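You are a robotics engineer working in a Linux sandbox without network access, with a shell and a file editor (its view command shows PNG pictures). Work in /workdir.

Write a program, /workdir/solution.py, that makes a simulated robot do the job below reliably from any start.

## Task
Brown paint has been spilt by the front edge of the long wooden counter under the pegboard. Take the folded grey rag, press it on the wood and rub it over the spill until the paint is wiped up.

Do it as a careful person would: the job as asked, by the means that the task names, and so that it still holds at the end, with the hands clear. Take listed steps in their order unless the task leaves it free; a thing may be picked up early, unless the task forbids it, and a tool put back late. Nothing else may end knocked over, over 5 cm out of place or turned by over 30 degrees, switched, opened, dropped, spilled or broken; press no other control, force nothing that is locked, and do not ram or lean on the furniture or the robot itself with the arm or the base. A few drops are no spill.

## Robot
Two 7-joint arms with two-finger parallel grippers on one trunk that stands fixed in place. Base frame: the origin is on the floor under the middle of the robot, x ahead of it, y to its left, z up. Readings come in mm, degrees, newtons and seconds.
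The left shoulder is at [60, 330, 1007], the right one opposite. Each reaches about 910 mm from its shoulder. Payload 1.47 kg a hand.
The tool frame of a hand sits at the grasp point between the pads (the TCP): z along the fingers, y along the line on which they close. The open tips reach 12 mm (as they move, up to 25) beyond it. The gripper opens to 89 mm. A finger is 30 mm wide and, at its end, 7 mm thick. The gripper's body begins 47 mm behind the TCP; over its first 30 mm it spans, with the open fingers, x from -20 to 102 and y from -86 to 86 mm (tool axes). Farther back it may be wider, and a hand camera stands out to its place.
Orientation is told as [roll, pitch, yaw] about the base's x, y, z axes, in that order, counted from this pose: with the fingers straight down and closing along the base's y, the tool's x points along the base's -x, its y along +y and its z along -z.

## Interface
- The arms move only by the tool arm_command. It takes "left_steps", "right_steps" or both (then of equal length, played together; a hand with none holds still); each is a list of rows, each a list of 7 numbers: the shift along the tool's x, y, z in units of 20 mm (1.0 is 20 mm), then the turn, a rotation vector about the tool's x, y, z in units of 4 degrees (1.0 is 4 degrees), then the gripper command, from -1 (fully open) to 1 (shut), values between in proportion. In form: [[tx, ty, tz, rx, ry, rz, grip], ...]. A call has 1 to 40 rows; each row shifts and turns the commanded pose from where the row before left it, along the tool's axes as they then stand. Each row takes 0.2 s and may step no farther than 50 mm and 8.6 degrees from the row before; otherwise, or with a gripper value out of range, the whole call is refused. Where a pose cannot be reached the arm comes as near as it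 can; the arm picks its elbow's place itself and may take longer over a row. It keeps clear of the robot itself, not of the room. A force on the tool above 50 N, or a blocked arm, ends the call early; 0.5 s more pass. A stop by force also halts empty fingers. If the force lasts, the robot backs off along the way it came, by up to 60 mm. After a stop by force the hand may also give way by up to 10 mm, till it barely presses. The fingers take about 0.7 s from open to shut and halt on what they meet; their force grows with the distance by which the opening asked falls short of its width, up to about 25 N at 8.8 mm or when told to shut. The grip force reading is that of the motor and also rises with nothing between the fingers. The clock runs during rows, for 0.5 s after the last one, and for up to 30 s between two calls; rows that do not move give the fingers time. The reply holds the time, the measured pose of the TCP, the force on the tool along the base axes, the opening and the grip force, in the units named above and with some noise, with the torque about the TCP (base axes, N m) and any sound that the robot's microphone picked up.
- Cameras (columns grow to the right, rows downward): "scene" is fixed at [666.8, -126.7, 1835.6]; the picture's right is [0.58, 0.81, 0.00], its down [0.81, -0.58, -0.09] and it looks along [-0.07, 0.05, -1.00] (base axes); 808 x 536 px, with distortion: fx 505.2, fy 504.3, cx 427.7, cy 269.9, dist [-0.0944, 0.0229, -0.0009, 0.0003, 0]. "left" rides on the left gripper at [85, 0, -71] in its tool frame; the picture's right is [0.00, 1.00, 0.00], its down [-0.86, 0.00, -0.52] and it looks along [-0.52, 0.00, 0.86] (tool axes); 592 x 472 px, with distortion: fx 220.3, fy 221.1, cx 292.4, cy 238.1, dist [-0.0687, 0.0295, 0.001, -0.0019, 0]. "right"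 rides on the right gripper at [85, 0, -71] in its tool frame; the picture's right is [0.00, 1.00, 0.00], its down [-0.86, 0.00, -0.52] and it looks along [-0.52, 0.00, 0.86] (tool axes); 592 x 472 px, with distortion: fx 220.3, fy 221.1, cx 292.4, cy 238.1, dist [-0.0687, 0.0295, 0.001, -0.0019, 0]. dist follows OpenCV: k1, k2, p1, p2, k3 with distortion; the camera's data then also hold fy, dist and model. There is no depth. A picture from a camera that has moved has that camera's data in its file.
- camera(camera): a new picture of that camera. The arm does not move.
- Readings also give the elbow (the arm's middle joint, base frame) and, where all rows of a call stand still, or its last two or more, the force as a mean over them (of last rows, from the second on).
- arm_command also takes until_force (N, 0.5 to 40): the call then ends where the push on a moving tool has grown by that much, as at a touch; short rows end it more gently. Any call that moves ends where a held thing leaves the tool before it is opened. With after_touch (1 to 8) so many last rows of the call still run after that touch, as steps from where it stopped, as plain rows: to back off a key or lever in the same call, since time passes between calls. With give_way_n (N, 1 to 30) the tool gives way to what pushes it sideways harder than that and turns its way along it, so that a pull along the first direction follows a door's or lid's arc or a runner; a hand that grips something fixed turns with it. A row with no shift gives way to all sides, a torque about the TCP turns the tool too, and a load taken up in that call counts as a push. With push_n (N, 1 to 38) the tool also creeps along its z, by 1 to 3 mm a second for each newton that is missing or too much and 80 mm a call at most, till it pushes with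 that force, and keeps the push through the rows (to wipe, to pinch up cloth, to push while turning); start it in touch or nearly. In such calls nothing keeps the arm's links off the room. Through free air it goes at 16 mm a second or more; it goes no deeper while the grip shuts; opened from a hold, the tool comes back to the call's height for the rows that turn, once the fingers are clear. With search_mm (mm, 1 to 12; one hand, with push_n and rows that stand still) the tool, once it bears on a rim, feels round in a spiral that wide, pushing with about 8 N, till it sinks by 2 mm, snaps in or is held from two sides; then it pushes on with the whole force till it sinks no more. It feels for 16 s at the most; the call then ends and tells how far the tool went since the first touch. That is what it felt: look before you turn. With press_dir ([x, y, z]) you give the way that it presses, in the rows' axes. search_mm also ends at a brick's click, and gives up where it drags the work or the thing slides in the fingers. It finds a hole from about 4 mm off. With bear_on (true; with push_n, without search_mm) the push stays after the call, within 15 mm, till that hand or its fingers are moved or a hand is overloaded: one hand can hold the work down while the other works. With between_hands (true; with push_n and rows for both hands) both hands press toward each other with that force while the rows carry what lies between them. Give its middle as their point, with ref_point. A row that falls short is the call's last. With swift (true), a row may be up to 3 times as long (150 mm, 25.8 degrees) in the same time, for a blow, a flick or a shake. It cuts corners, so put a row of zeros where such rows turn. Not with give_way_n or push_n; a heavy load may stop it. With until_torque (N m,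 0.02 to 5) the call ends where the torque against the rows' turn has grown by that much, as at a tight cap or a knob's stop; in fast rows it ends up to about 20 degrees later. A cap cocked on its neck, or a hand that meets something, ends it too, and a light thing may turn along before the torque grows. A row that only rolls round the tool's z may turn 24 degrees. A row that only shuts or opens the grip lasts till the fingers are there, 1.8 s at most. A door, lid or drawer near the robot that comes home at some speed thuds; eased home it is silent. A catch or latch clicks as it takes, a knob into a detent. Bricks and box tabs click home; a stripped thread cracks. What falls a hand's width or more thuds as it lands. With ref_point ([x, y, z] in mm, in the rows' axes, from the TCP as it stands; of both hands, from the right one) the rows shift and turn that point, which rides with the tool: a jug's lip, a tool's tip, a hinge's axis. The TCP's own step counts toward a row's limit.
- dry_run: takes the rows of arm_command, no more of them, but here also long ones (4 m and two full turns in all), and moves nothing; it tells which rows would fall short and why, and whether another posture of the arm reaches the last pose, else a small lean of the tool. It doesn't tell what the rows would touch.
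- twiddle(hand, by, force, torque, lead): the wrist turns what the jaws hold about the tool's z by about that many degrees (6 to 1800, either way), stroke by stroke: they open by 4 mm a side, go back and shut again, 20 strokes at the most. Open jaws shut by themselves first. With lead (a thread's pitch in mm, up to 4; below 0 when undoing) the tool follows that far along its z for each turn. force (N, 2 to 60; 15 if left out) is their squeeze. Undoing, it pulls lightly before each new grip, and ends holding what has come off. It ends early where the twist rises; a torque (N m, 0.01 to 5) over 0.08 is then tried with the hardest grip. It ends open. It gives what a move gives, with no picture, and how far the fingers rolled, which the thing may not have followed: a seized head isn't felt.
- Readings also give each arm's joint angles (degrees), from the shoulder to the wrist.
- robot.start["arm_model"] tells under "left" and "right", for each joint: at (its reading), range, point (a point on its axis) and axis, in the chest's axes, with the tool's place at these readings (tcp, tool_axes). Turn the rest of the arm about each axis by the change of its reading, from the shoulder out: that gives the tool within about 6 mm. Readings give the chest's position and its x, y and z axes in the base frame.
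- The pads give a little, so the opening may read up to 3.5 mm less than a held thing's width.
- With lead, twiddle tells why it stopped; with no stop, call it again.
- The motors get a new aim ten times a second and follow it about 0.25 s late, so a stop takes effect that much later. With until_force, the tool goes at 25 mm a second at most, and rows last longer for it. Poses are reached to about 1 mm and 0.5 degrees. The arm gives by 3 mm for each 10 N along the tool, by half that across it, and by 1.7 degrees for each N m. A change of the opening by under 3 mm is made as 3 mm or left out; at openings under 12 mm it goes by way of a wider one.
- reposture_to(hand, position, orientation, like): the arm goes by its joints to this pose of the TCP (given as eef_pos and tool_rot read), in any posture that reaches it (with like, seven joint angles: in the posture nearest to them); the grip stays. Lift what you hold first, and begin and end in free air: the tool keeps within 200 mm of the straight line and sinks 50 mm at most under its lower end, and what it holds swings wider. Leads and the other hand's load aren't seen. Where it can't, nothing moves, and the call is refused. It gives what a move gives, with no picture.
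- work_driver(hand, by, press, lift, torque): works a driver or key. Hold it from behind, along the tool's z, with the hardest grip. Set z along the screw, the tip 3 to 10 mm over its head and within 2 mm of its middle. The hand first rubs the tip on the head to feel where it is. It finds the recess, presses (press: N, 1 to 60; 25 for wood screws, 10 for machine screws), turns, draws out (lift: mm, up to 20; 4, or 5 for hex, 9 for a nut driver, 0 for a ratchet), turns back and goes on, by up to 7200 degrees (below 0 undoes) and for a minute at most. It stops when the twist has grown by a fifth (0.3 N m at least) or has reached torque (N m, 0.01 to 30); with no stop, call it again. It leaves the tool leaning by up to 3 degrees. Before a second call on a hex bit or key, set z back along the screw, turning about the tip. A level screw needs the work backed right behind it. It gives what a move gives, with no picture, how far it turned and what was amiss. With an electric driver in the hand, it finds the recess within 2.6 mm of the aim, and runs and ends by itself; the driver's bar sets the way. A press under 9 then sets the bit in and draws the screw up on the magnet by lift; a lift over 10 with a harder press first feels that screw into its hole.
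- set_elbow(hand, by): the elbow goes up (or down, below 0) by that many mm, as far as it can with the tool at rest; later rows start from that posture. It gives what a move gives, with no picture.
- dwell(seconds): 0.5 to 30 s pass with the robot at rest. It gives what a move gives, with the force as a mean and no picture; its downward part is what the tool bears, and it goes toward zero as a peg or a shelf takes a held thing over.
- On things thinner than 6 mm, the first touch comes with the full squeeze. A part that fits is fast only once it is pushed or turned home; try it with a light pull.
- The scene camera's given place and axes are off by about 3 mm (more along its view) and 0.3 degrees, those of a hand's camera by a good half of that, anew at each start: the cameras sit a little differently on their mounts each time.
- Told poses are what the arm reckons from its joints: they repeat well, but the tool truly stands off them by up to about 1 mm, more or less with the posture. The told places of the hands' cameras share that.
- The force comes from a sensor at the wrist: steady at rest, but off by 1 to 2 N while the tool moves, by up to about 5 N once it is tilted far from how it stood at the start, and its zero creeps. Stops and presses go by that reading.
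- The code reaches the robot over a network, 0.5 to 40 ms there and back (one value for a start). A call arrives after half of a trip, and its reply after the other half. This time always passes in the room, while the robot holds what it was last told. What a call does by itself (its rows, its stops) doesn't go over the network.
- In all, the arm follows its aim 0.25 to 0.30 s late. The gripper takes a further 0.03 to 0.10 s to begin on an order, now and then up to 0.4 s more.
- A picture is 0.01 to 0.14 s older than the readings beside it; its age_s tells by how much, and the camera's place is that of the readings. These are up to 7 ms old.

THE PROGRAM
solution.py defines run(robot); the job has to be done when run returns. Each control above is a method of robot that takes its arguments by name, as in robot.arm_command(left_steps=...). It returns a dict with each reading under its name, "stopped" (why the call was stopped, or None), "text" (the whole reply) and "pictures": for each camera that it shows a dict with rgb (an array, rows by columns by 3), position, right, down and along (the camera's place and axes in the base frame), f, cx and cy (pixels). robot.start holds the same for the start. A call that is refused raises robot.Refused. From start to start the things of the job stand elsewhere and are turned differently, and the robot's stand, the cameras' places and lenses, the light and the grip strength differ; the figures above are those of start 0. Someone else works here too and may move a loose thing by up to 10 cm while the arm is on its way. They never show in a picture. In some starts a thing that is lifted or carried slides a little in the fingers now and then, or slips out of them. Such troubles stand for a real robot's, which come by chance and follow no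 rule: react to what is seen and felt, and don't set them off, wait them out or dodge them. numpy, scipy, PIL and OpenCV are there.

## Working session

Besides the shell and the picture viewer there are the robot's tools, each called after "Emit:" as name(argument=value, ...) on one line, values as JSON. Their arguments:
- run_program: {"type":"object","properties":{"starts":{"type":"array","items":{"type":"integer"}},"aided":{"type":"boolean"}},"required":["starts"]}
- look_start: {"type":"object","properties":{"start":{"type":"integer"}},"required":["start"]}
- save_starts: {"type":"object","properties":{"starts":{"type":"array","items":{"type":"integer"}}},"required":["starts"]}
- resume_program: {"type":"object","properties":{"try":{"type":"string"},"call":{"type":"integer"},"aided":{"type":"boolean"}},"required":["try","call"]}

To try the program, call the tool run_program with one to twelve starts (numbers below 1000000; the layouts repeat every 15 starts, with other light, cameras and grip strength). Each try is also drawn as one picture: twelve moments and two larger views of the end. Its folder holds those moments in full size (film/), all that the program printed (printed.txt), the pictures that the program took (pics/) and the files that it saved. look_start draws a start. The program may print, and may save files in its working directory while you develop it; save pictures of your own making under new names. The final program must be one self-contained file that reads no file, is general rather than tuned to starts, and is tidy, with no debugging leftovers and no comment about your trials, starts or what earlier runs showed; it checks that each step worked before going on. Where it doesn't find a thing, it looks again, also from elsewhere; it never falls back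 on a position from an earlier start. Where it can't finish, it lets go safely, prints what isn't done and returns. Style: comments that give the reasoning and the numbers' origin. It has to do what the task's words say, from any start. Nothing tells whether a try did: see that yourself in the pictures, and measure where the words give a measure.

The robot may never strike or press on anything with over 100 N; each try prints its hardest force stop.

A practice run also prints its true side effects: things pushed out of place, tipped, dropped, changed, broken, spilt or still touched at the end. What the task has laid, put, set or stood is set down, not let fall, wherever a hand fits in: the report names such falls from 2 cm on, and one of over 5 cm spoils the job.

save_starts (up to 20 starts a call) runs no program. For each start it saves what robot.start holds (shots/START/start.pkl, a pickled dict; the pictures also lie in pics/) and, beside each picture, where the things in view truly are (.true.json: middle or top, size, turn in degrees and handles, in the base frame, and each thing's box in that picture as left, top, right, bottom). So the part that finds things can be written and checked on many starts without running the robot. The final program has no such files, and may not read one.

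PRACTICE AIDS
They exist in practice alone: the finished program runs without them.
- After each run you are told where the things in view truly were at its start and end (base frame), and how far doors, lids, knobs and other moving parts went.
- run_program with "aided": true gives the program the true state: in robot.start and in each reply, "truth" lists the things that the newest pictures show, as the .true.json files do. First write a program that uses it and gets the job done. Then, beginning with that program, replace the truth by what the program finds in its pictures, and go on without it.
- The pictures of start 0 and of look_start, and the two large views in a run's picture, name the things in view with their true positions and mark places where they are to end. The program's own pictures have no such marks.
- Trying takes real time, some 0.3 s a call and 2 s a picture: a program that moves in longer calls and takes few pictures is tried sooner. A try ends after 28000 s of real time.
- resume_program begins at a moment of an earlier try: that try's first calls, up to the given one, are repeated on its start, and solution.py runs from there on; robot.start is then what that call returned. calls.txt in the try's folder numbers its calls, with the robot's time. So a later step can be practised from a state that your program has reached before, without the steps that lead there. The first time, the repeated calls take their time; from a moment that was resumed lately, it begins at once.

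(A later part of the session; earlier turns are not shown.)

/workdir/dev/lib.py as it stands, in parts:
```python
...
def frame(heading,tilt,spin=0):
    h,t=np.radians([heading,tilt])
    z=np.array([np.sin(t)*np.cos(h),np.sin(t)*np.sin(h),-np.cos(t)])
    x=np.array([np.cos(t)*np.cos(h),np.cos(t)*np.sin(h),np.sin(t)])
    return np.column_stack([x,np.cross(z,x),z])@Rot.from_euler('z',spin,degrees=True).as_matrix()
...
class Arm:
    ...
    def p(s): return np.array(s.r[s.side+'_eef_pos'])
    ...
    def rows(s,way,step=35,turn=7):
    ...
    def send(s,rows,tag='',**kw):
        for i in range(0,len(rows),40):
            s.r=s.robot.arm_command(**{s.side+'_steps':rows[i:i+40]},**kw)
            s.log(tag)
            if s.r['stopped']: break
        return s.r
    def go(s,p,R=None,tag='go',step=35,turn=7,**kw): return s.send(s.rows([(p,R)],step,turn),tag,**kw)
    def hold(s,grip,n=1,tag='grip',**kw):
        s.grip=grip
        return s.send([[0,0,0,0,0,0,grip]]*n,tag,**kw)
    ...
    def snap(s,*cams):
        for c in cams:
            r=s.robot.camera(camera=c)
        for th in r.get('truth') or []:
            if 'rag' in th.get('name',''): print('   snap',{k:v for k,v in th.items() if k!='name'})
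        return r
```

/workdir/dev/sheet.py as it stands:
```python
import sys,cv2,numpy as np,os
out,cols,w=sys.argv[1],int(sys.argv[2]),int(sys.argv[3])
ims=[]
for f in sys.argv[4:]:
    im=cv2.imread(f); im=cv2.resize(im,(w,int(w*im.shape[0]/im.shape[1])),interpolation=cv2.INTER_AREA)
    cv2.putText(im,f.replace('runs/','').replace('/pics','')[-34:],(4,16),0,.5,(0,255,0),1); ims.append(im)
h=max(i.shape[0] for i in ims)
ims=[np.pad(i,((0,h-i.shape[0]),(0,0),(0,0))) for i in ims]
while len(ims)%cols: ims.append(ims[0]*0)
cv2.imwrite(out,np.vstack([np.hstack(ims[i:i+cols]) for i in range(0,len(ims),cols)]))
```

```bash
cd /workdir; python3 dev/sheet.py /tmp/s.png 4 480 $(ls runs/007*/pics/*.png); cut -c1-330 runs/007*/printed.txt | head -20
```

```text
go             t=18.0 p=[440.0, 129.9, 1079.0] rot=[0.0, 0.3, -40.1] F=[0.2, 0.3, 0.1] w=88.9 g=0.1 j=[100.8, -22.7, -60.1, 107.8, -19.6, 84.7, -175.4] stop=None
press          t=19.1 p=[875.4, -141.3, 929.7] rot=[-0.1, 40.4, -167.3] F=[-0.6, -0.7, 5.1] w=58.1 g=0.5 j=[27.6, 59.9, -28.3, 54.0, 36.9, 31.8, -16.6] stop=None
draw           t=22.7 p=[666.8, -142.4, 929.7] rot=[-0.1, 40.8, -167.3] F=[2.4, -0.2, 7.9] w=58.1 g=0.6 j=[51.2, 19.9, -30.9, 120.1, 36.4, 3.1, -22.9] stop=None
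   snap {'centre': [693.0, -141.0, 905.0], 'corners': [[632.0, -261.0, 903.0], [752.0, -260.0, 903.0], [757.0, -23.0, 903.0], [636.0, -20.0, 903.0]], 'top_z': 913.0, 'own_corners': [[757.0, -23.0, 903.0], [752.0, -24.0, 909.0], [747.0, -260.0, 909.0], [752.0, -260.0, 903.0]], 'lies_open': 0.52}
go             t=23.7 p=[664.9, -142.2, 964.7] rot=[-0.1, 40.1, -167.3] F=[0.1, -0.1, 0.0] w=58.1 g=0.0 j=[59.7, 16.8, -41.3, 119.5, 28.3, 8.8, -15.7] stop=None
go             t=25.4 p=[690.5, -141.3, 971.0] rot=[0.2, 0.2, -179.5] F=[0.0, -0.3, -0.3] w=88.9 g=0.0 j=[37.1, 46.2, -39.3, 57.1, 27.2, 84.6, 4.4] stop=None
   snap {'centre': [692.0, -141.0, 906.0], 'corners': [[631.0, -262.0, 903.0], [750.0, -260.0, 903.0], [755.0, -22.0, 903.0], [635.0, -20.0, 903.0]], 'top_z': 913.0, 'own_corners': [[755.0, -22.0, 903.0], [751.0, -23.0, 909.0], [746.0, -260.0, 909.0], [750.0, -260.0, 903.0]], 'lies_open': 0.53}
go             t=26.4 p=[691.4, -140.4, 934.5] rot=[0.1, 0.2, -179.5] F=[0.2, 0.0, -0.1] w=88.9 g=0.1 j=[38.5, 46.5, -38.6, 62.8, 27.4, 78.9, 3.5] stop=None
touch          t=28.3 p=[692.3, -139.9, 919.0] rot=[0.1, 0.2, -179.5] F=[-0.2, -0.2, 2.2] w=88.9 g=0.2 j=[39.8, 47.8, -40.3, 64.3, 29.3, 77.2, 2.6] stop=stopped in row 7 (right hand): the force on the tool changed by as much as was asked; the commanded pose now lies on the row's line, as far along as the tool got
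       ["stopped in row 7 (right hand): the force on the tool changed by as much as was asked; the commanded pose now lies on the row's line, as far along as the tool got"]
press          t=29.5 p=[692.2, -140.1, 917.4] rot=[0.0, 0.4, -179.5] F=[-1.1, -0.4, 8.0] w=89.3 g=0.2 j=[40.0, 47.5, -40.3, 65.1, 29.3, 76.5, 2.4] stop=None
pinch          t=33.4 p=[693.1, -139.9, 930.1] rot=[-0.4, 0.6, -179.5] F=[2.0, 0.7, 10.1] w=12.2 g=23.5 j=[39.3, 47.0, -40.1, 63.6, 29.1, 78.0, 2.7] stop=None
   snap {'centre': [694.0, -141.0, 910.0], 'corners': [[634.0, -225.0, 903.0], [750.0, -222.0, 903.0], [754.0, -55.0, 903.0], [636.0, -59.0, 903.0]], 'top_z': 945.0, 'own_corners': [[754.0, -55.0, 903.0], [750.0, -57.0, 909.0], [746.0, -222.0, 909.0], [750.0, -222.0, 903.0]], 'lies_open': 0.35}
go             t=35.2 p=[691.3, -141.5, 1031.1] rot=[0.0, 0.2, -179.6] F=[-0.3, 0.0, -1.0] w=11.8 g=22.5 j=[30.2, 49.5, -37.4, 38.7, 27.8, 97.2, 7.3] stop=None
   snap {'centre': [692.0, -145.0, 982.0], 'corners': [[632.0, -173.0, 928.0], [748.0, -168.0, 933.0], [743.0, -119.0, 975.0], [641.0, -120.0, 927.0]], 'top_z': 1041.0, 'own_corners': [[751.0, -139.0, 920.0], [746.0, -128.0, 926.0], [748.0, -168.0, 933.0], [749.0, -164.0, 927.0]], 'lies_open': 0.1}
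go             t=37.2 p=[569.7, -101.5, 1041.0] rot=[0.0, 0.3, -179.6] F=[0.3, -0.6, -0.5] w=11.8 g=22.6 j=[60.8, 21.0, -46.0, 84.5, 15.1, 80.6, 14.0] stop=None
   snap {'centre': [570.0, -105.0, 992.0], 'corners': [[512.0, -135.0, 938.0], [627.0, -127.0, 943.0], [620.0, -75.0, 986.0], [516.0, -85.0, 1008.0]], 'top_z': 1051.0, 'own_corners': [[627.0, -88.0, 929.0], [621.0, -77.0, 936.0], [627.0, -127.0, 943.0], [628.0, -122.0, 937.0]], 'lies_open': 0.1}
go             t=39.0 p=[570.5, -102.3, 974.8] rot=[0.0, 0.3, -179.6] F=[0.1, -0.1, -0.2] w=11.8 g=22.9 j=[60.9, 21.9, -44.2, 94.0, 15.9, 70.3, 13.0] stop=None
   snap {'centre': [571.0, -114.0, 935.0], 'corners': [[624.0, -157.0, 918.0], [630.0, -90.0, 908.0], [516.0, -85.0, 903.0], [509.0, -147.0, 912.0]], 'top_z': 985.0, 'own_corners': [[631.0, -98.0, 903.0], [630.0, -90.0, 908.0], [626.0, -145.0, 903.0], [627.0, -122.0, 902.0]], 'lies_open': 0.15}
go             t=40.4 p=[570.1, -101.4, 946.5] rot=[0.0, 0.4, -179.6] F=[-0.5, -0.2, 2.6] w=11.8 g=22.9 j=[62.5, 23.7, -45.5, 97.3, 18.1, 66.4, 11.7] stop=None
```

View /tmp/s.png

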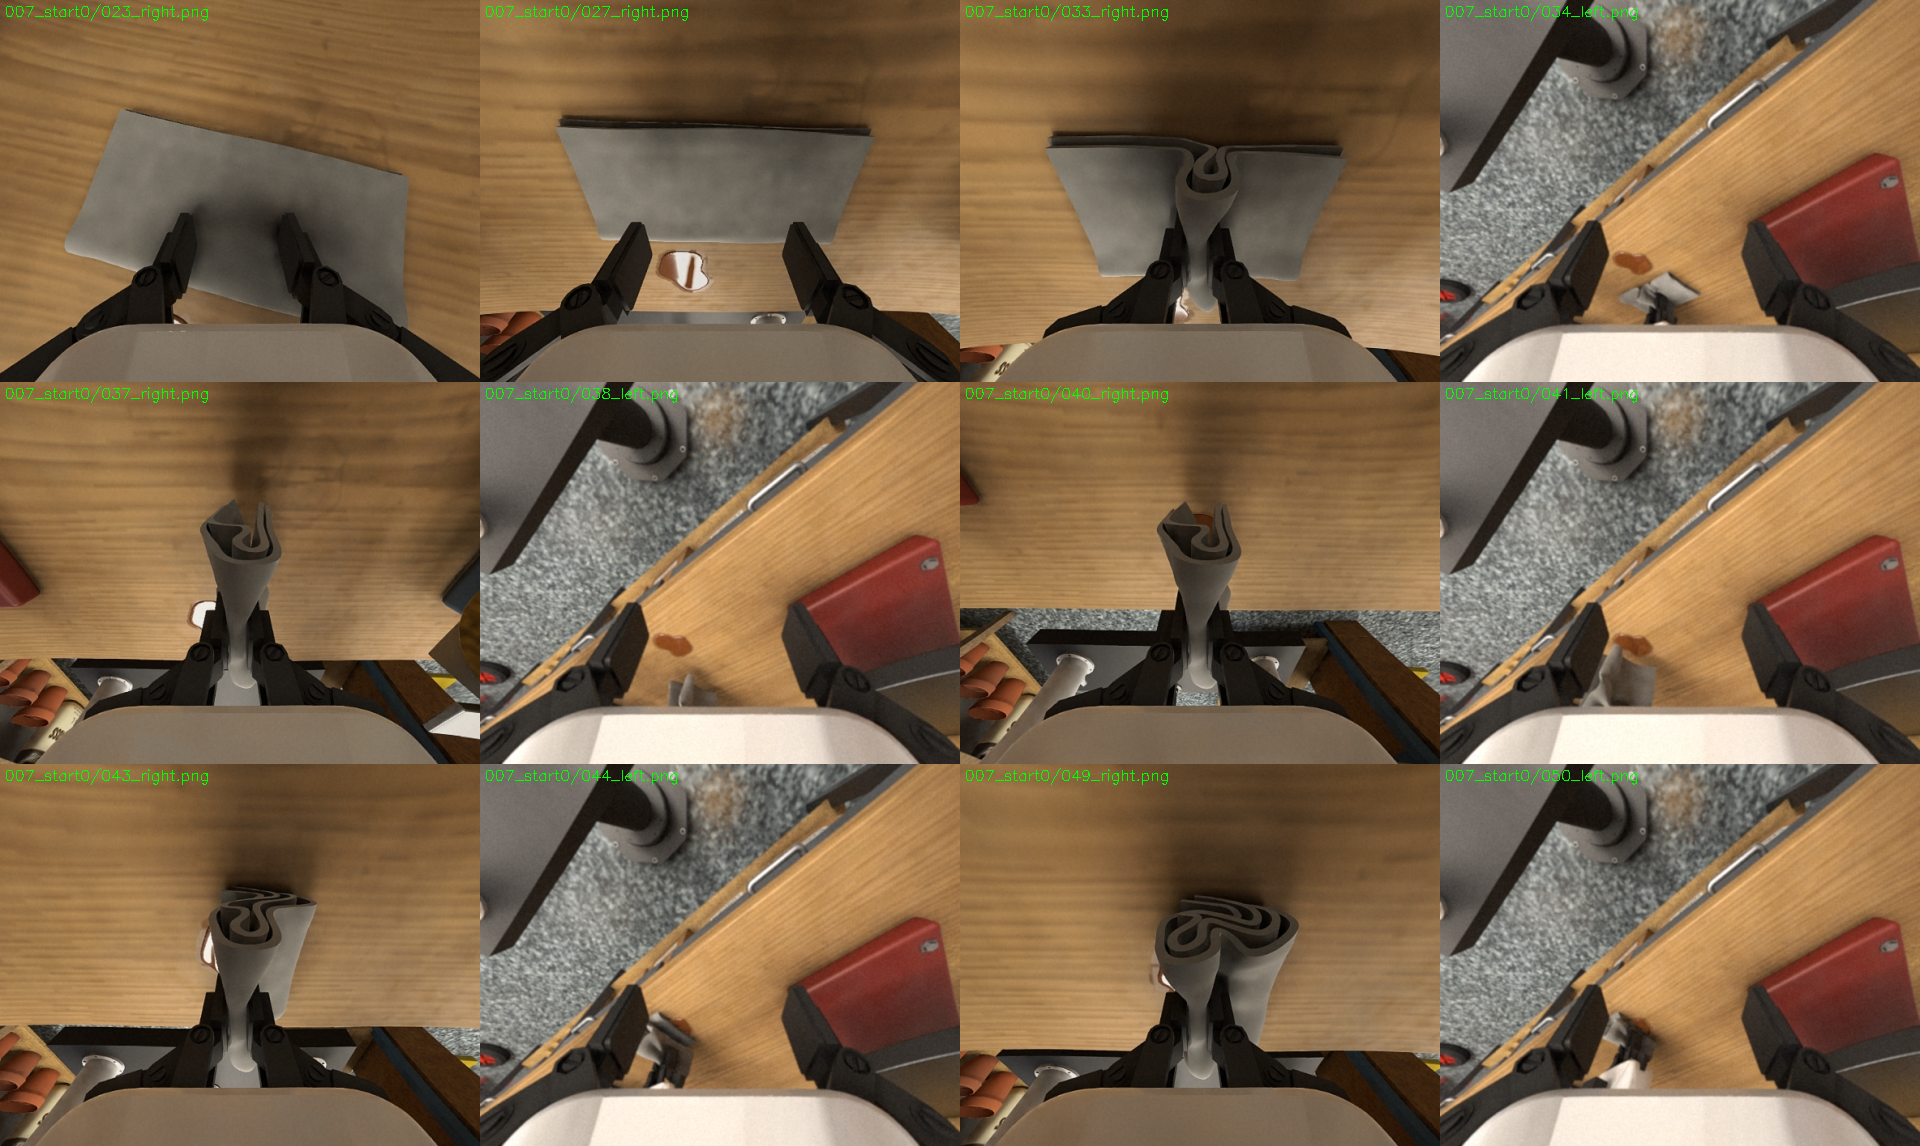

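```bash
cd /workdir; tail -8 runs/007*/calls.txt; cat > dev/e6.py <<'EOF'
def run(robot):
    A=Arm(robot,'right',1)
    def look():
        A.go([*A.p[:2],1080],step=25)
        A.go([540,-250,1100],step=40); A.snap('right','left')
    z=A.p[2]
    A.send(A.rows([([570,-45,z],None)],step=6),'wipe',push_n=10)
    A.snap('right')
    A.send(A.rows([([570,-165,z],None)],step=8),'wipe',push_n=10)
    A.snap('right')
    A.send(A.rows([([570,-30,z],None),([570,-180,z],None)],step=12),'wipe',push_n=10)
    A.snap('right')
    look()
    A.go([500,-100,1100],step=40); A.snap('right')
EOF
cat dev/lib.py dev/e6.py > solution.py
```

```text
35 39.0 s arm_command
36 39.0 s camera
37 39.0 s camera
38 40.4 s arm_command
39 41.6 s arm_command
40 43.2 s arm_command
41 43.2 s camera
42 43.2 s camera
```

Emit:
resume_program(try="007_start0", call=40, aided=true)

```text
start 0: the program ran to its end; ended at 59 s after 12 calls; force stops 0; side effects: grey rag is still touched; picture: runs/008_start0/film.png
truly, at the start (base frame, mm): grey rag middle [901.0, -141.0, 906.0], its own corners [[962.0, -19.0, 903.0], [958.0, -20.0, 909.0], [955.0, -260.0, 909.0], [959.0, -260.0, 903.0]], 53% lying open; wire wheel middle [680.0, -370.0, 1050.0], turned to 0.0 degrees (shut 0.0, open 360.0); buffer switch middle [597.0, -520.0, 939.0], turned to -0.0 degrees (shut 0.0, open 50.0); drill press switch middle [667.0, 250.0, 1384.0], turned to -0.0 degrees (shut 0.0, open 50.0); drill chuck middle [735.0, 250.0, 1224.0], turned to 0.0 degrees (shut 0.0, open 360.0); drill quill middle [735.0, 250.0, 1303.0], slid to -0.0 (shut 0.0, open 66.0)
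truly, at the end (base frame, mm): grey rag middle [501.0, -106.0, 1052.0], its own corners [[561.0, -107.0, 991.0], [556.0, -95.0, 997.0], [557.0, -131.0, 1004.0], [556.0, -125.0, 997.0]], 10% lying open; wire wheel middle [680.0, -370.0, 1050.0], turned to 0.0 degrees (shut 0.0, open 360.0); drill chuck middle [735.0, 250.0, 1224.0], turned to 0.0 degrees (shut 0.0, open 360.0); drill quill middle [735.0, 250.0, 1303.0], slid to -0.0 (shut 0.0, open 66.0); drill press switch middle [667.0, 250.0, 1384.0], turned to -0.0 degrees (shut 0.0, open 50.0); sandpaper drawer middle [631.0, 250.0, 706.0], slid to -0.0 (shut 0.0, open 340.0)
truly, parts that move: wire wheel turns from 0 (shut) to 360 (open) degrees: 0 at the start, 0 to 0 on the way, 0 at the end; buffer switch turns from 0 (shut) to 50 (open) degrees: -0 at the start, -0 to -0 on the way, -0 at the end; drill press switch turns from 0 (shut) to 50 (open) degrees: -0 at the start, -0 to -0 on the way, -0 at the end; drill chuck turns from 0 (shut) to 360 (open) degrees: 0 at the start, 0 to 0 on the way, 0 at the end; drill quill slides from 0 (shut) to 66 (open) mm: -0 at the start, -0 to -0 on the way, -0 at the end; sandpaper drawer slides from 0 (shut) to 340 (open) mm: -0 at the start, -0 to -0 on the way, -0 at the end; buffing drawer slides from 0 (shut) to 340 (open) mm: 0 at the start, 0 to 0 on the way, 0 at the end; buffing mop turns from 0 (shut) to 360 (open) degrees: 0 at the start, 0 to 0 on the way, 0 at the end
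wipe           t=45.7 p=[570.9, -49.0, 940.2] rot=[0.2, 0.7, 180.0] F=[0.7, -4.5, 10.7] w=11.8 g=22.6 j=[62.5, 28.5, -42.1, 91.2, 19.8, 67.6, 16.4] stop=None
   snap {'centre': [571.0, -67.0, 919.0], 'corners': [[509.0, -128.0, 903.0], [624.0, -124.0, 920.0], [622.0, -31.0, 926.0], [515.0, -38.0, 924.0]], 'top_z': 955.0, 'own_corners': [[632.0, -49.0, 903.0], [631.0, -42.0, 908.0], [624.0, -124.0, 920.0], [626.0, -111.0, 903.0]], 'lies_open': 0.19}
wipe           t=49.3 p=[568.9, -156.9, 940.3] rot=[-0.5, 0.7, -179.6] F=[0.1, 4.1, 10.1] w=11.0 g=22.3 j=[58.9, 18.5, -45.2, 104.2, 15.0, 62.5, 8.0] stop=None
   snap {'centre': [569.0, -171.0, 919.0], 'corners': [[507.0, -212.0, 919.0], [623.0, -214.0, 913.0], [628.0, -145.0, 908.0], [515.0, -142.0, 925.0]], 'top_z': 955.0, 'own_corners': [[630.0, -152.0, 903.0], [628.0, -145.0, 908.0], [623.0, -211.0, 904.0], [620.0, -187.0, 903.0]], 'lies_open': 0.16}
wipe           t=54.7 p=[570.0, -180.1, 940.4] rot=[-0.4, 0.7, -179.6] F=[0.3, 4.1, 10.3] w=11.0 g=22.5 j=[54.6, 16.4, -42.4, 105.8, 12.8, 61.8, 6.9] stop=None
   snap {'centre': [570.0, -196.0, 917.0], 'corners': [[509.0, -257.0, 903.0], [625.0, -254.0, 903.0], [629.0, -169.0, 908.0], [516.0, -165.0, 925.0]], 'top_z': 955.0, 'own_corners': [[631.0, -176.0, 903.0], [629.0, -169.0, 908.0], [627.0, -252.0, 909.0], [625.0, -254.0, 903.0]], 'lies_open': 0.19}
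go             t=56.5 p=[569.7, -182.2, 1073.8] rot=[0.0, 0.3, -179.6] F=[0.2, 0.0, -0.6] w=11.8 g=22.8 j=[52.4, 13.2, -42.1, 86.8, 8.9, 83.1, 9.6] stop=None
go             t=57.6 p=[539.8, -250.2, 1099.5] rot=[0.1, 0.1, -180.0] F=[0.0, -0.5, -0.7] w=11.8 g=22.9 j=[51.7, 2.5, -43.4, 93.0, 1.6, 85.0, 8.1] stop=None
   snap {'centre': [540.0, -253.0, 1050.0], 'corners': [[596.0, -269.0, 1020.0], [591.0, -228.0, 1063.0], [487.0, -227.0, 997.0], [479.0, -277.0, 995.0]], 'top_z': 1109.0, 'own_corners': [[600.0, -246.0, 989.0], [595.0, -237.0, 995.0], [597.0, -269.0, 1000.0], [596.0, -258.0, 994.0]], 'lies_open': 0.09}
go             t=59.0 p=[500.0, -100.1, 1100.8] rot=[0.1, 0.2, 180.0] F=[-0.2, -0.2, -0.1] w=11.8 g=22.2 j=[58.9, 4.7, -33.1, 90.3, 2.4, 85.6, 25.8] stop=None
   snap {'centre': [501.0, -106.0, 1052.0], 'corners': [[441.0, -135.0, 999.0], [557.0, -131.0, 1004.0], [552.0, -81.0, 1064.0], [448.0, -81.0, 997.0]], 'top_z': 1110.0, 'own_corners': [[561.0, -107.0, 991.0], [556.0, -95.0, 997.0], [557.0, -131.0, 1004.0], [556.0, -125.0, 997.0]], 'lies_open': 0.1}
```

```bash
cd /workdir; python3 dev/sheet.py /tmp/s.png 3 592 $(ls runs/008*/pics/*.png)
```

```text
(no output)
```

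View /tmp/s.png

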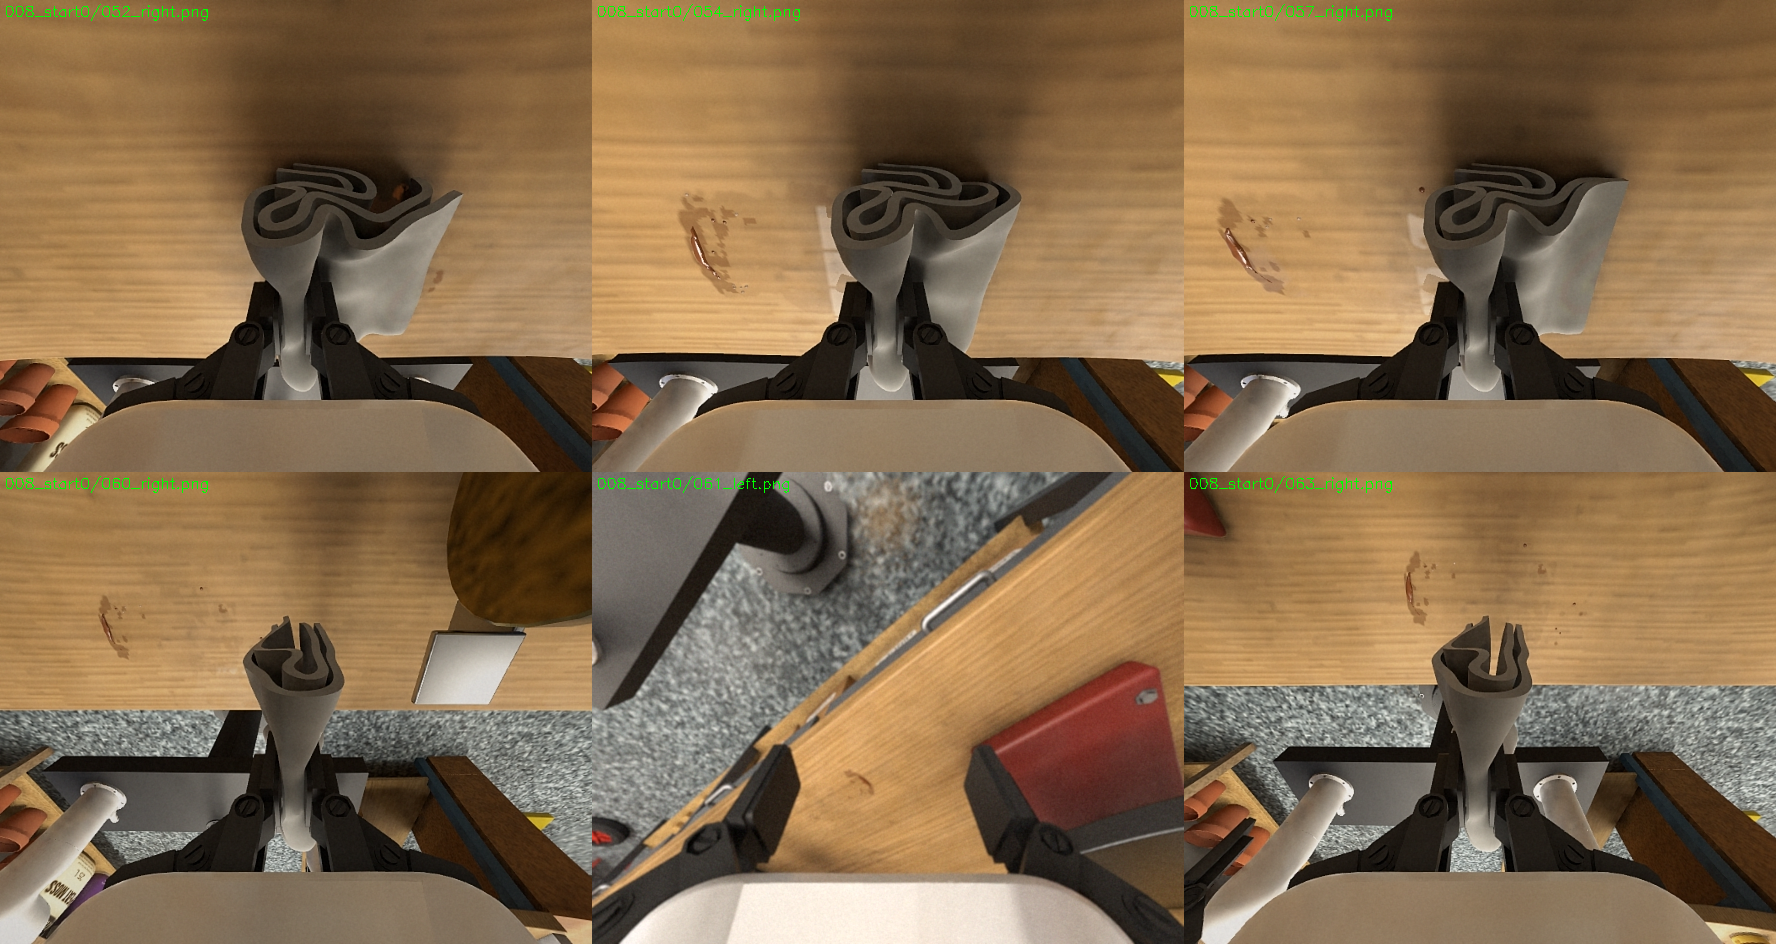

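```bash
cd /workdir; sed -n 20,34p runs/007*/calls.txt; cat > dev/e7.py <<'EOF'
def run(robot):
    A=Arm(robot,'right',1)
    def look():
        A.go([*A.p[:2],1060],step=30)
        A.go([490,-100,1090],step=40); A.snap('right')
    A.send(A.rows([([570,-175,1030],None)],step=25)+[[0,0,0,0,0,0,1]],'go')
    A.go([570,-60,945],step=12)
    A.snap('right')
    A.go(A.p+[0,0,-35],step=4,until_force=4,tag='touch')
    A.hold(1,15,push_n=10,tag='press')
    A.snap('right','left')
    z=A.p[2]
    A.send(A.rows([([570,-150,z],None)],step=6),'wipe',push_n=10)
    A.snap('right')
    A.send(A.rows([([570,-40,z],None)],step=8),'wipe',push_n=10)
    A.snap('right')
    A.send(A.rows([([570,-160,z],None),([570,-30,z],None)],step=12),'wipe',push_n=10)
    A.snap('right')
    look()
EOF
cat dev/lib.py dev/e7.py > solution.py
```

```text
20 23.7 s arm_command
21 25.4 s arm_command
22 25.4 s camera
23 26.4 s arm_command
24 28.3 s arm_command
25 29.5 s arm_command
26 33.4 s arm_command
27 33.4 s camera
28 33.5 s camera
29 35.2 s arm_command
30 35.2 s camera
31 35.2 s camera
32 37.2 s arm_command
33 37.2 s camera
34 37.2 s camera
```

Emit:
resume_program(try="007_start0", call=32, aided=true)

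```text
start 0: the program ran to its end; ended at 61 s after 16 calls; force stops 0; side effects: grey rag is still touched; picture: runs/009_start0/film.png
truly, at the start (base frame, mm): grey rag middle [901.0, -141.0, 906.0], its own corners [[962.0, -19.0, 903.0], [958.0, -20.0, 909.0], [955.0, -260.0, 909.0], [959.0, -260.0, 903.0]], 53% lying open; wire wheel middle [680.0, -370.0, 1050.0], turned to 0.0 degrees (shut 0.0, open 360.0); buffer switch middle [597.0, -520.0, 939.0], turned to -0.0 degrees (shut 0.0, open 50.0); drill press switch middle [667.0, 250.0, 1384.0], turned to -0.0 degrees (shut 0.0, open 50.0); drill chuck middle [735.0, 250.0, 1224.0], turned to 0.0 degrees (shut 0.0, open 360.0); drill quill middle [735.0, 250.0, 1303.0], slid to -0.0 (shut 0.0, open 66.0)
truly, at the end (base frame, mm): grey rag middle [491.0, -105.0, 1042.0], its own corners [[545.0, -89.0, 979.0], [543.0, -79.0, 986.0], [547.0, -124.0, 993.0], [548.0, -118.0, 986.0]], 10% lying open; wire wheel middle [680.0, -370.0, 1050.0], turned to 0.0 degrees (shut 0.0, open 360.0); drill chuck middle [735.0, 250.0, 1224.0], turned to 0.0 degrees (shut 0.0, open 360.0); drill quill middle [735.0, 250.0, 1303.0], slid to -0.0 (shut 0.0, open 66.0); drill press switch middle [667.0, 250.0, 1384.0], turned to -0.0 degrees (shut 0.0, open 50.0); sandpaper drawer middle [631.0, 250.0, 706.0], slid to -0.0 (shut 0.0, open 340.0)
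truly, parts that move: wire wheel turns from 0 (shut) to 360 (open) degrees: 0 at the start, 0 to 0 on the way, 0 at the end; buffer switch turns from 0 (shut) to 50 (open) degrees: -0 at the start, -0 to -0 on the way, -0 at the end; drill press switch turns from 0 (shut) to 50 (open) degrees: -0 at the start, -0 to -0 on the way, -0 at the end; drill chuck turns from 0 (shut) to 360 (open) degrees: 0 at the start, 0 to 0 on the way, 0 at the end; drill quill slides from 0 (shut) to 66 (open) mm: -0 at the start, -0 to -0 on the way, -0 at the end; sandpaper drawer slides from 0 (shut) to 340 (open) mm: -0 at the start, -0 to -0 on the way, -0 at the end; buffing drawer slides from 0 (shut) to 340 (open) mm: 0 at the start, 0 to 0 on the way, 0 at the end
lies on the row's line, as far along as the tool got"]
press          t=46.6 p=[570.5, -58.2, 935.0] rot=[-0.2, 0.3, -179.7] F=[-3.2, 0.6, 9.7] w=11.8 g=22.7 j=[61.6, 27.6, -41.5, 92.9, 19.6, 66.6, 15.2] stop=None
   snap {'centre': [570.0, -82.0, 915.0], 'corners': [[509.0, -140.0, 910.0], [627.0, -139.0, 906.0], [621.0, -37.0, 911.0], [516.0, -42.0, 915.0]], 'top_z': 948.0, 'own_corners': [[630.0, -130.0, 903.0], [630.0, -111.0, 903.0], [622.0, -139.0, 912.0], [627.0, -139.0, 906.0]], 'lies_open': 0.21}
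wipe           t=50.4 p=[570.4, -147.2, 935.3] rot=[-0.4, 0.6, -179.6] F=[0.1, 3.7, 9.5] w=11.8 g=22.8 j=[58.6, 19.7, -44.2, 103.5, 15.6, 62.3, 8.5] stop=None
   snap {'centre': [570.0, -170.0, 915.0], 'corners': [[508.0, -226.0, 909.0], [626.0, -227.0, 906.0], [621.0, -125.0, 912.0], [518.0, -129.0, 915.0]], 'top_z': 948.0, 'own_corners': [[630.0, -218.0, 903.0], [630.0, -199.0, 903.0], [622.0, -228.0, 912.0], [626.0, -227.0, 906.0]], 'lies_open': 0.21}
wipe           t=53.7 p=[571.3, -46.1, 934.7] rot=[0.2, 0.7, -180.0] F=[0.2, -4.6, 10.5] w=11.8 g=22.6 j=[60.1, 28.1, -38.6, 91.3, 18.2, 66.6, 17.6] stop=None
   snap {'centre': [571.0, -71.0, 915.0], 'corners': [[510.0, -129.0, 911.0], [627.0, -128.0, 906.0], [623.0, -27.0, 911.0], [517.0, -31.0, 915.0]], 'top_z': 948.0, 'own_corners': [[631.0, -120.0, 903.0], [631.0, -101.0, 903.0], [623.0, -128.0, 913.0], [627.0, -128.0, 906.0]], 'lies_open': 0.21}
wipe           t=58.5 p=[570.1, -30.4, 934.8] rot=[0.2, 0.6, 180.0] F=[-0.5, -4.6, 10.9] w=11.8 g=22.8 j=[58.2, 28.7, -35.0, 89.3, 17.0, 67.1, 20.0] stop=None
   snap {'centre': [570.0, -55.0, 915.0], 'corners': [[508.0, -114.0, 911.0], [626.0, -113.0, 906.0], [622.0, -11.0, 911.0], [515.0, -16.0, 915.0]], 'top_z': 948.0, 'own_corners': [[629.0, -104.0, 903.0], [629.0, -85.0, 903.0], [621.0, -113.0, 913.0], [626.0, -113.0, 906.0]], 'lies_open': 0.21}
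go             t=60.1 p=[568.0, -27.3, 1052.6] rot=[-0.1, 0.2, -179.7] F=[0.3, 0.1, -0.7] w=11.8 g=22.9 j=[54.6, 27.1, -34.1, 71.2, 14.8, 85.9, 22.1] stop=None
go             t=61.4 p=[490.4, -100.5, 1091.3] rot=[-0.1, 0.2, -179.8] F=[0.1, -0.1, -0.6] w=11.8 g=22.6 j=[62.6, 2.3, -35.4, 94.4, 1.3, 83.5, 26.8] stop=None
   snap {'centre': [491.0, -104.0, 1042.0], 'corners': [[430.0, -130.0, 988.0], [547.0, -122.0, 992.0], [543.0, -77.0, 987.0], [436.0, -83.0, 1060.0]], 'top_z': 1101.0, 'own_corners': [[546.0, -87.0, 980.0], [543.0, -77.0, 987.0], [547.0, -122.0, 992.0], [548.0, -115.0, 986.0]], 'lies_open': 0.09}
```

```bash
cd /workdir; python3 dev/sheet.py /tmp/s.png 3 592 $(ls runs/009*/pics/*right.png)
```

```text
(no output)
```

View /tmp/s.png

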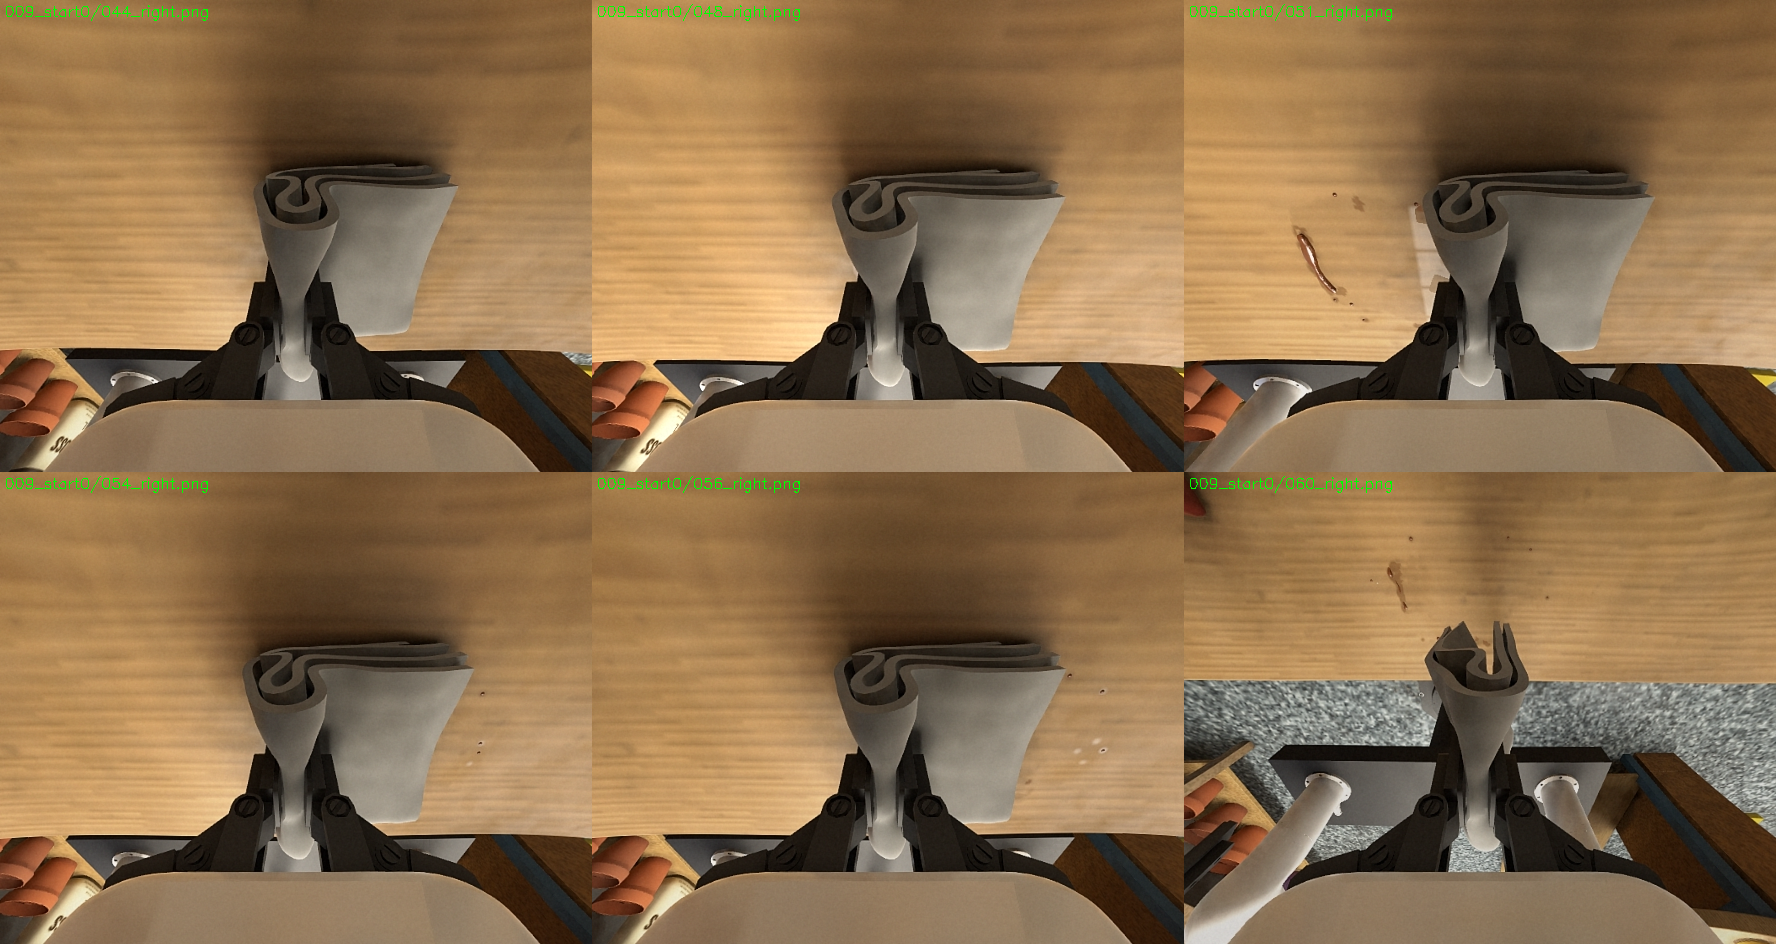

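```bash
cd /workdir; tail -3 runs/009*/calls.txt; cat > dev/e8.py <<'EOF'
def run(robot):
    A=Arm(robot,'right',1); L=Arm(robot,'left')
    L.go([340,260,1150],frame(180,0)); A.r=L.r
    def look():
        A.go([*A.p[:2],1060],step=30)
        A.go([490,-100,1090],step=40); A.snap('right')
        A.go([520,-20,1090],step=40); A.snap('right')
    A.send(A.rows([([570,75,1035],None)],step=25)+[[0,0,0,0,0,0,1]],'go')
    A.go([570,-40,945],step=12)
    A.go(A.p+[0,0,-35],step=4,until_force=4,tag='touch')
    A.hold(1,10,push_n=10,tag='press')
    A.snap('right')
    z=A.p[2]
    A.send(A.rows([([570,-190,z],None)],step=5),'wipe',push_n=10)
    A.snap('right')
    look()
EOF
cat dev/lib.py dev/e8.py > solution.py
```

```text
46 60.1 s arm_command
47 61.4 s arm_command
48 61.4 s camera
```

Emit:
resume_program(try="009_start0", call=47, aided=true)

```text
start 0: the program ran to its end; ended at 84 s after 13 calls; force stops 0; side effects: grey rag is still touched; picture: runs/010_start0/film.png
truly, at the start (base frame, mm): grey rag middle [901.0, -141.0, 906.0], its own corners [[962.0, -19.0, 903.0], [958.0, -20.0, 909.0], [955.0, -260.0, 909.0], [959.0, -260.0, 903.0]], 53% lying open; wire wheel middle [680.0, -370.0, 1050.0], turned to 0.0 degrees (shut 0.0, open 360.0); buffer switch middle [597.0, -520.0, 939.0], turned to -0.0 degrees (shut 0.0, open 50.0); drill press switch middle [667.0, 250.0, 1384.0], turned to -0.0 degrees (shut 0.0, open 50.0); drill chuck middle [735.0, 250.0, 1224.0], turned to 0.0 degrees (shut 0.0, open 360.0); drill quill middle [735.0, 250.0, 1303.0], slid to -0.0 (shut 0.0, open 66.0)
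truly, at the end (base frame, mm): grey rag middle [520.0, -23.0, 1040.0], its own corners [[570.0, 1.0, 977.0], [568.0, 5.0, 983.0], [575.0, -34.0, 990.0], [577.0, -25.0, 984.0]], 9% lying open; drill chuck middle [735.0, 250.0, 1224.0], turned to 0.0 degrees (shut 0.0, open 360.0); wire wheel middle [680.0, -370.0, 1050.0], turned to 0.0 degrees (shut 0.0, open 360.0); drill press switch middle [667.0, 250.0, 1384.0], turned to -0.0 degrees (shut 0.0, open 50.0); drill quill middle [735.0, 250.0, 1303.0], slid to -0.0 (shut 0.0, open 66.0)
truly, parts that move: wire wheel turns from 0 (shut) to 360 (open) degrees: 0 at the start, 0 to 0 on the way, 0 at the end; buffer switch turns from 0 (shut) to 50 (open) degrees: -0 at the start, -0 to -0 on the way, -0 at the end; drill press switch turns from 0 (shut) to 50 (open) degrees: -0 at the start, -0 to -0 on the way, -0 at the end; drill chuck turns from 0 (shut) to 360 (open) degrees: 0 at the start, 0 to 0 on the way, 0 at the end; drill quill slides from 0 (shut) to 66 (open) mm: -0 at the start, -0 to -0 on the way, -0 at the end; sandpaper drawer slides from 0 (shut) to 340 (open) mm: -0 at the start, -0 to -0 on the way, -0 at the end; buffing drawer slides from 0 (shut) to 340 (open) mm: 0 at the start, 0 to 0 on the way, 0 at the end
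 -35.8, 89.3, 17.0, 68.4, 18.8] stop=None
touch          t=70.2 p=[570.7, -39.7, 939.2] rot=[-0.2, 0.2, -179.7] F=[-0.1, -0.5, 2.0] w=11.8 g=22.1 j=[57.7, 27.8, -35.4, 89.8, 17.1, 67.6, 18.7] stop=stopped in row 4 (right hand): the force on the tool changed by as much as was asked; the commanded pose now lies on the row's line, as far along as the tool got
       ["stopped in row 4 (right hand): the force on the tool changed by as much as was asked; the commanded pose now lies on the row's line, as far along as the tool got"]
press          t=72.8 p=[570.9, -39.7, 936.0] rot=[-0.4, 0.5, -179.7] F=[-1.2, -1.5, 10.0] w=11.0 g=23.0 j=[57.7, 27.7, -35.3, 90.6, 17.2, 66.6, 18.6] stop=None
   snap {'centre': [570.0, -21.0, 915.0], 'corners': [[513.0, -57.0, 910.0], [621.0, -64.0, 914.0], [622.0, 45.0, 908.0], [511.0, 36.0, 907.0]], 'top_z': 950.0, 'own_corners': [[625.0, 42.0, 903.0], [622.0, 45.0, 908.0], [626.0, 0.0, 903.0], [626.0, 17.0, 903.0]], 'lies_open': 0.22}
wipe           t=79.6 p=[569.1, -185.1, 935.8] rot=[-0.6, 0.6, -179.6] F=[0.1, 3.4, 8.9] w=11.8 g=22.9 j=[51.5, 15.5, -39.3, 106.9, 11.8, 60.8, 7.1] stop=None
   snap {'centre': [569.0, -166.0, 915.0], 'corners': [[511.0, -200.0, 909.0], [619.0, -209.0, 912.0], [621.0, -99.0, 908.0], [511.0, -107.0, 908.0]], 'top_z': 950.0, 'own_corners': [[624.0, -103.0, 903.0], [621.0, -99.0, 908.0], [625.0, -144.0, 903.0], [624.0, -127.0, 903.0]], 'lies_open': 0.21}
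go             t=81.2 p=[568.3, -186.9, 1052.8] rot=[-0.1, 0.1, -179.7] F=[0.3, -0.7, -0.8] w=11.8 g=23.2 j=[50.2, 12.0, -39.1, 91.0, 7.7, 79.6, 10.0] stop=None
go             t=82.5 p=[490.8, -99.7, 1090.9] rot=[0.1, 0.1, -179.8] F=[0.1, 0.3, -0.4] w=11.8 g=22.5 j=[59.6, 2.6, -32.3, 94.0, 1.2, 83.8, 26.9] stop=None
   snap {'centre': [491.0, -103.0, 1042.0], 'corners': [[547.0, -118.0, 992.0], [548.0, -86.0, 1057.0], [442.0, -74.0, 987.0], [431.0, -125.0, 987.0]], 'top_z': 1101.0, 'own_corners': [[547.0, -101.0, 979.0], [545.0, -94.0, 985.0], [547.0, -118.0, 992.0], [549.0, -113.0, 986.0]], 'lies_open': 0.09}
go             t=83.7 p=[520.2, -20.4, 1089.4] rot=[0.1, 0.1, -179.8] F=[0.2, -0.5, -0.3] w=11.8 g=22.6 j=[59.9, 18.8, -33.4, 75.8, 10.1, 88.3, 27.4] stop=None
   snap {'centre': [520.0, -23.0, 1040.0], 'corners': [[459.0, -43.0, 985.0], [575.0, -35.0, 1030.0], [568.0, 7.0, 993.0], [465.0, -5.0, 1070.0]], 'top_z': 1099.0, 'own_corners': [[570.0, 3.0, 977.0], [568.0, 7.0, 983.0], [575.0, -31.0, 990.0], [576.0, -21.0, 984.0]], 'lies_open': 0.09}
```

```bash
cd /workdir; python3 dev/sheet.py /tmp/s.png 2 888 $(ls runs/010*/pics/*right.png)
```

```text
(no output)
```

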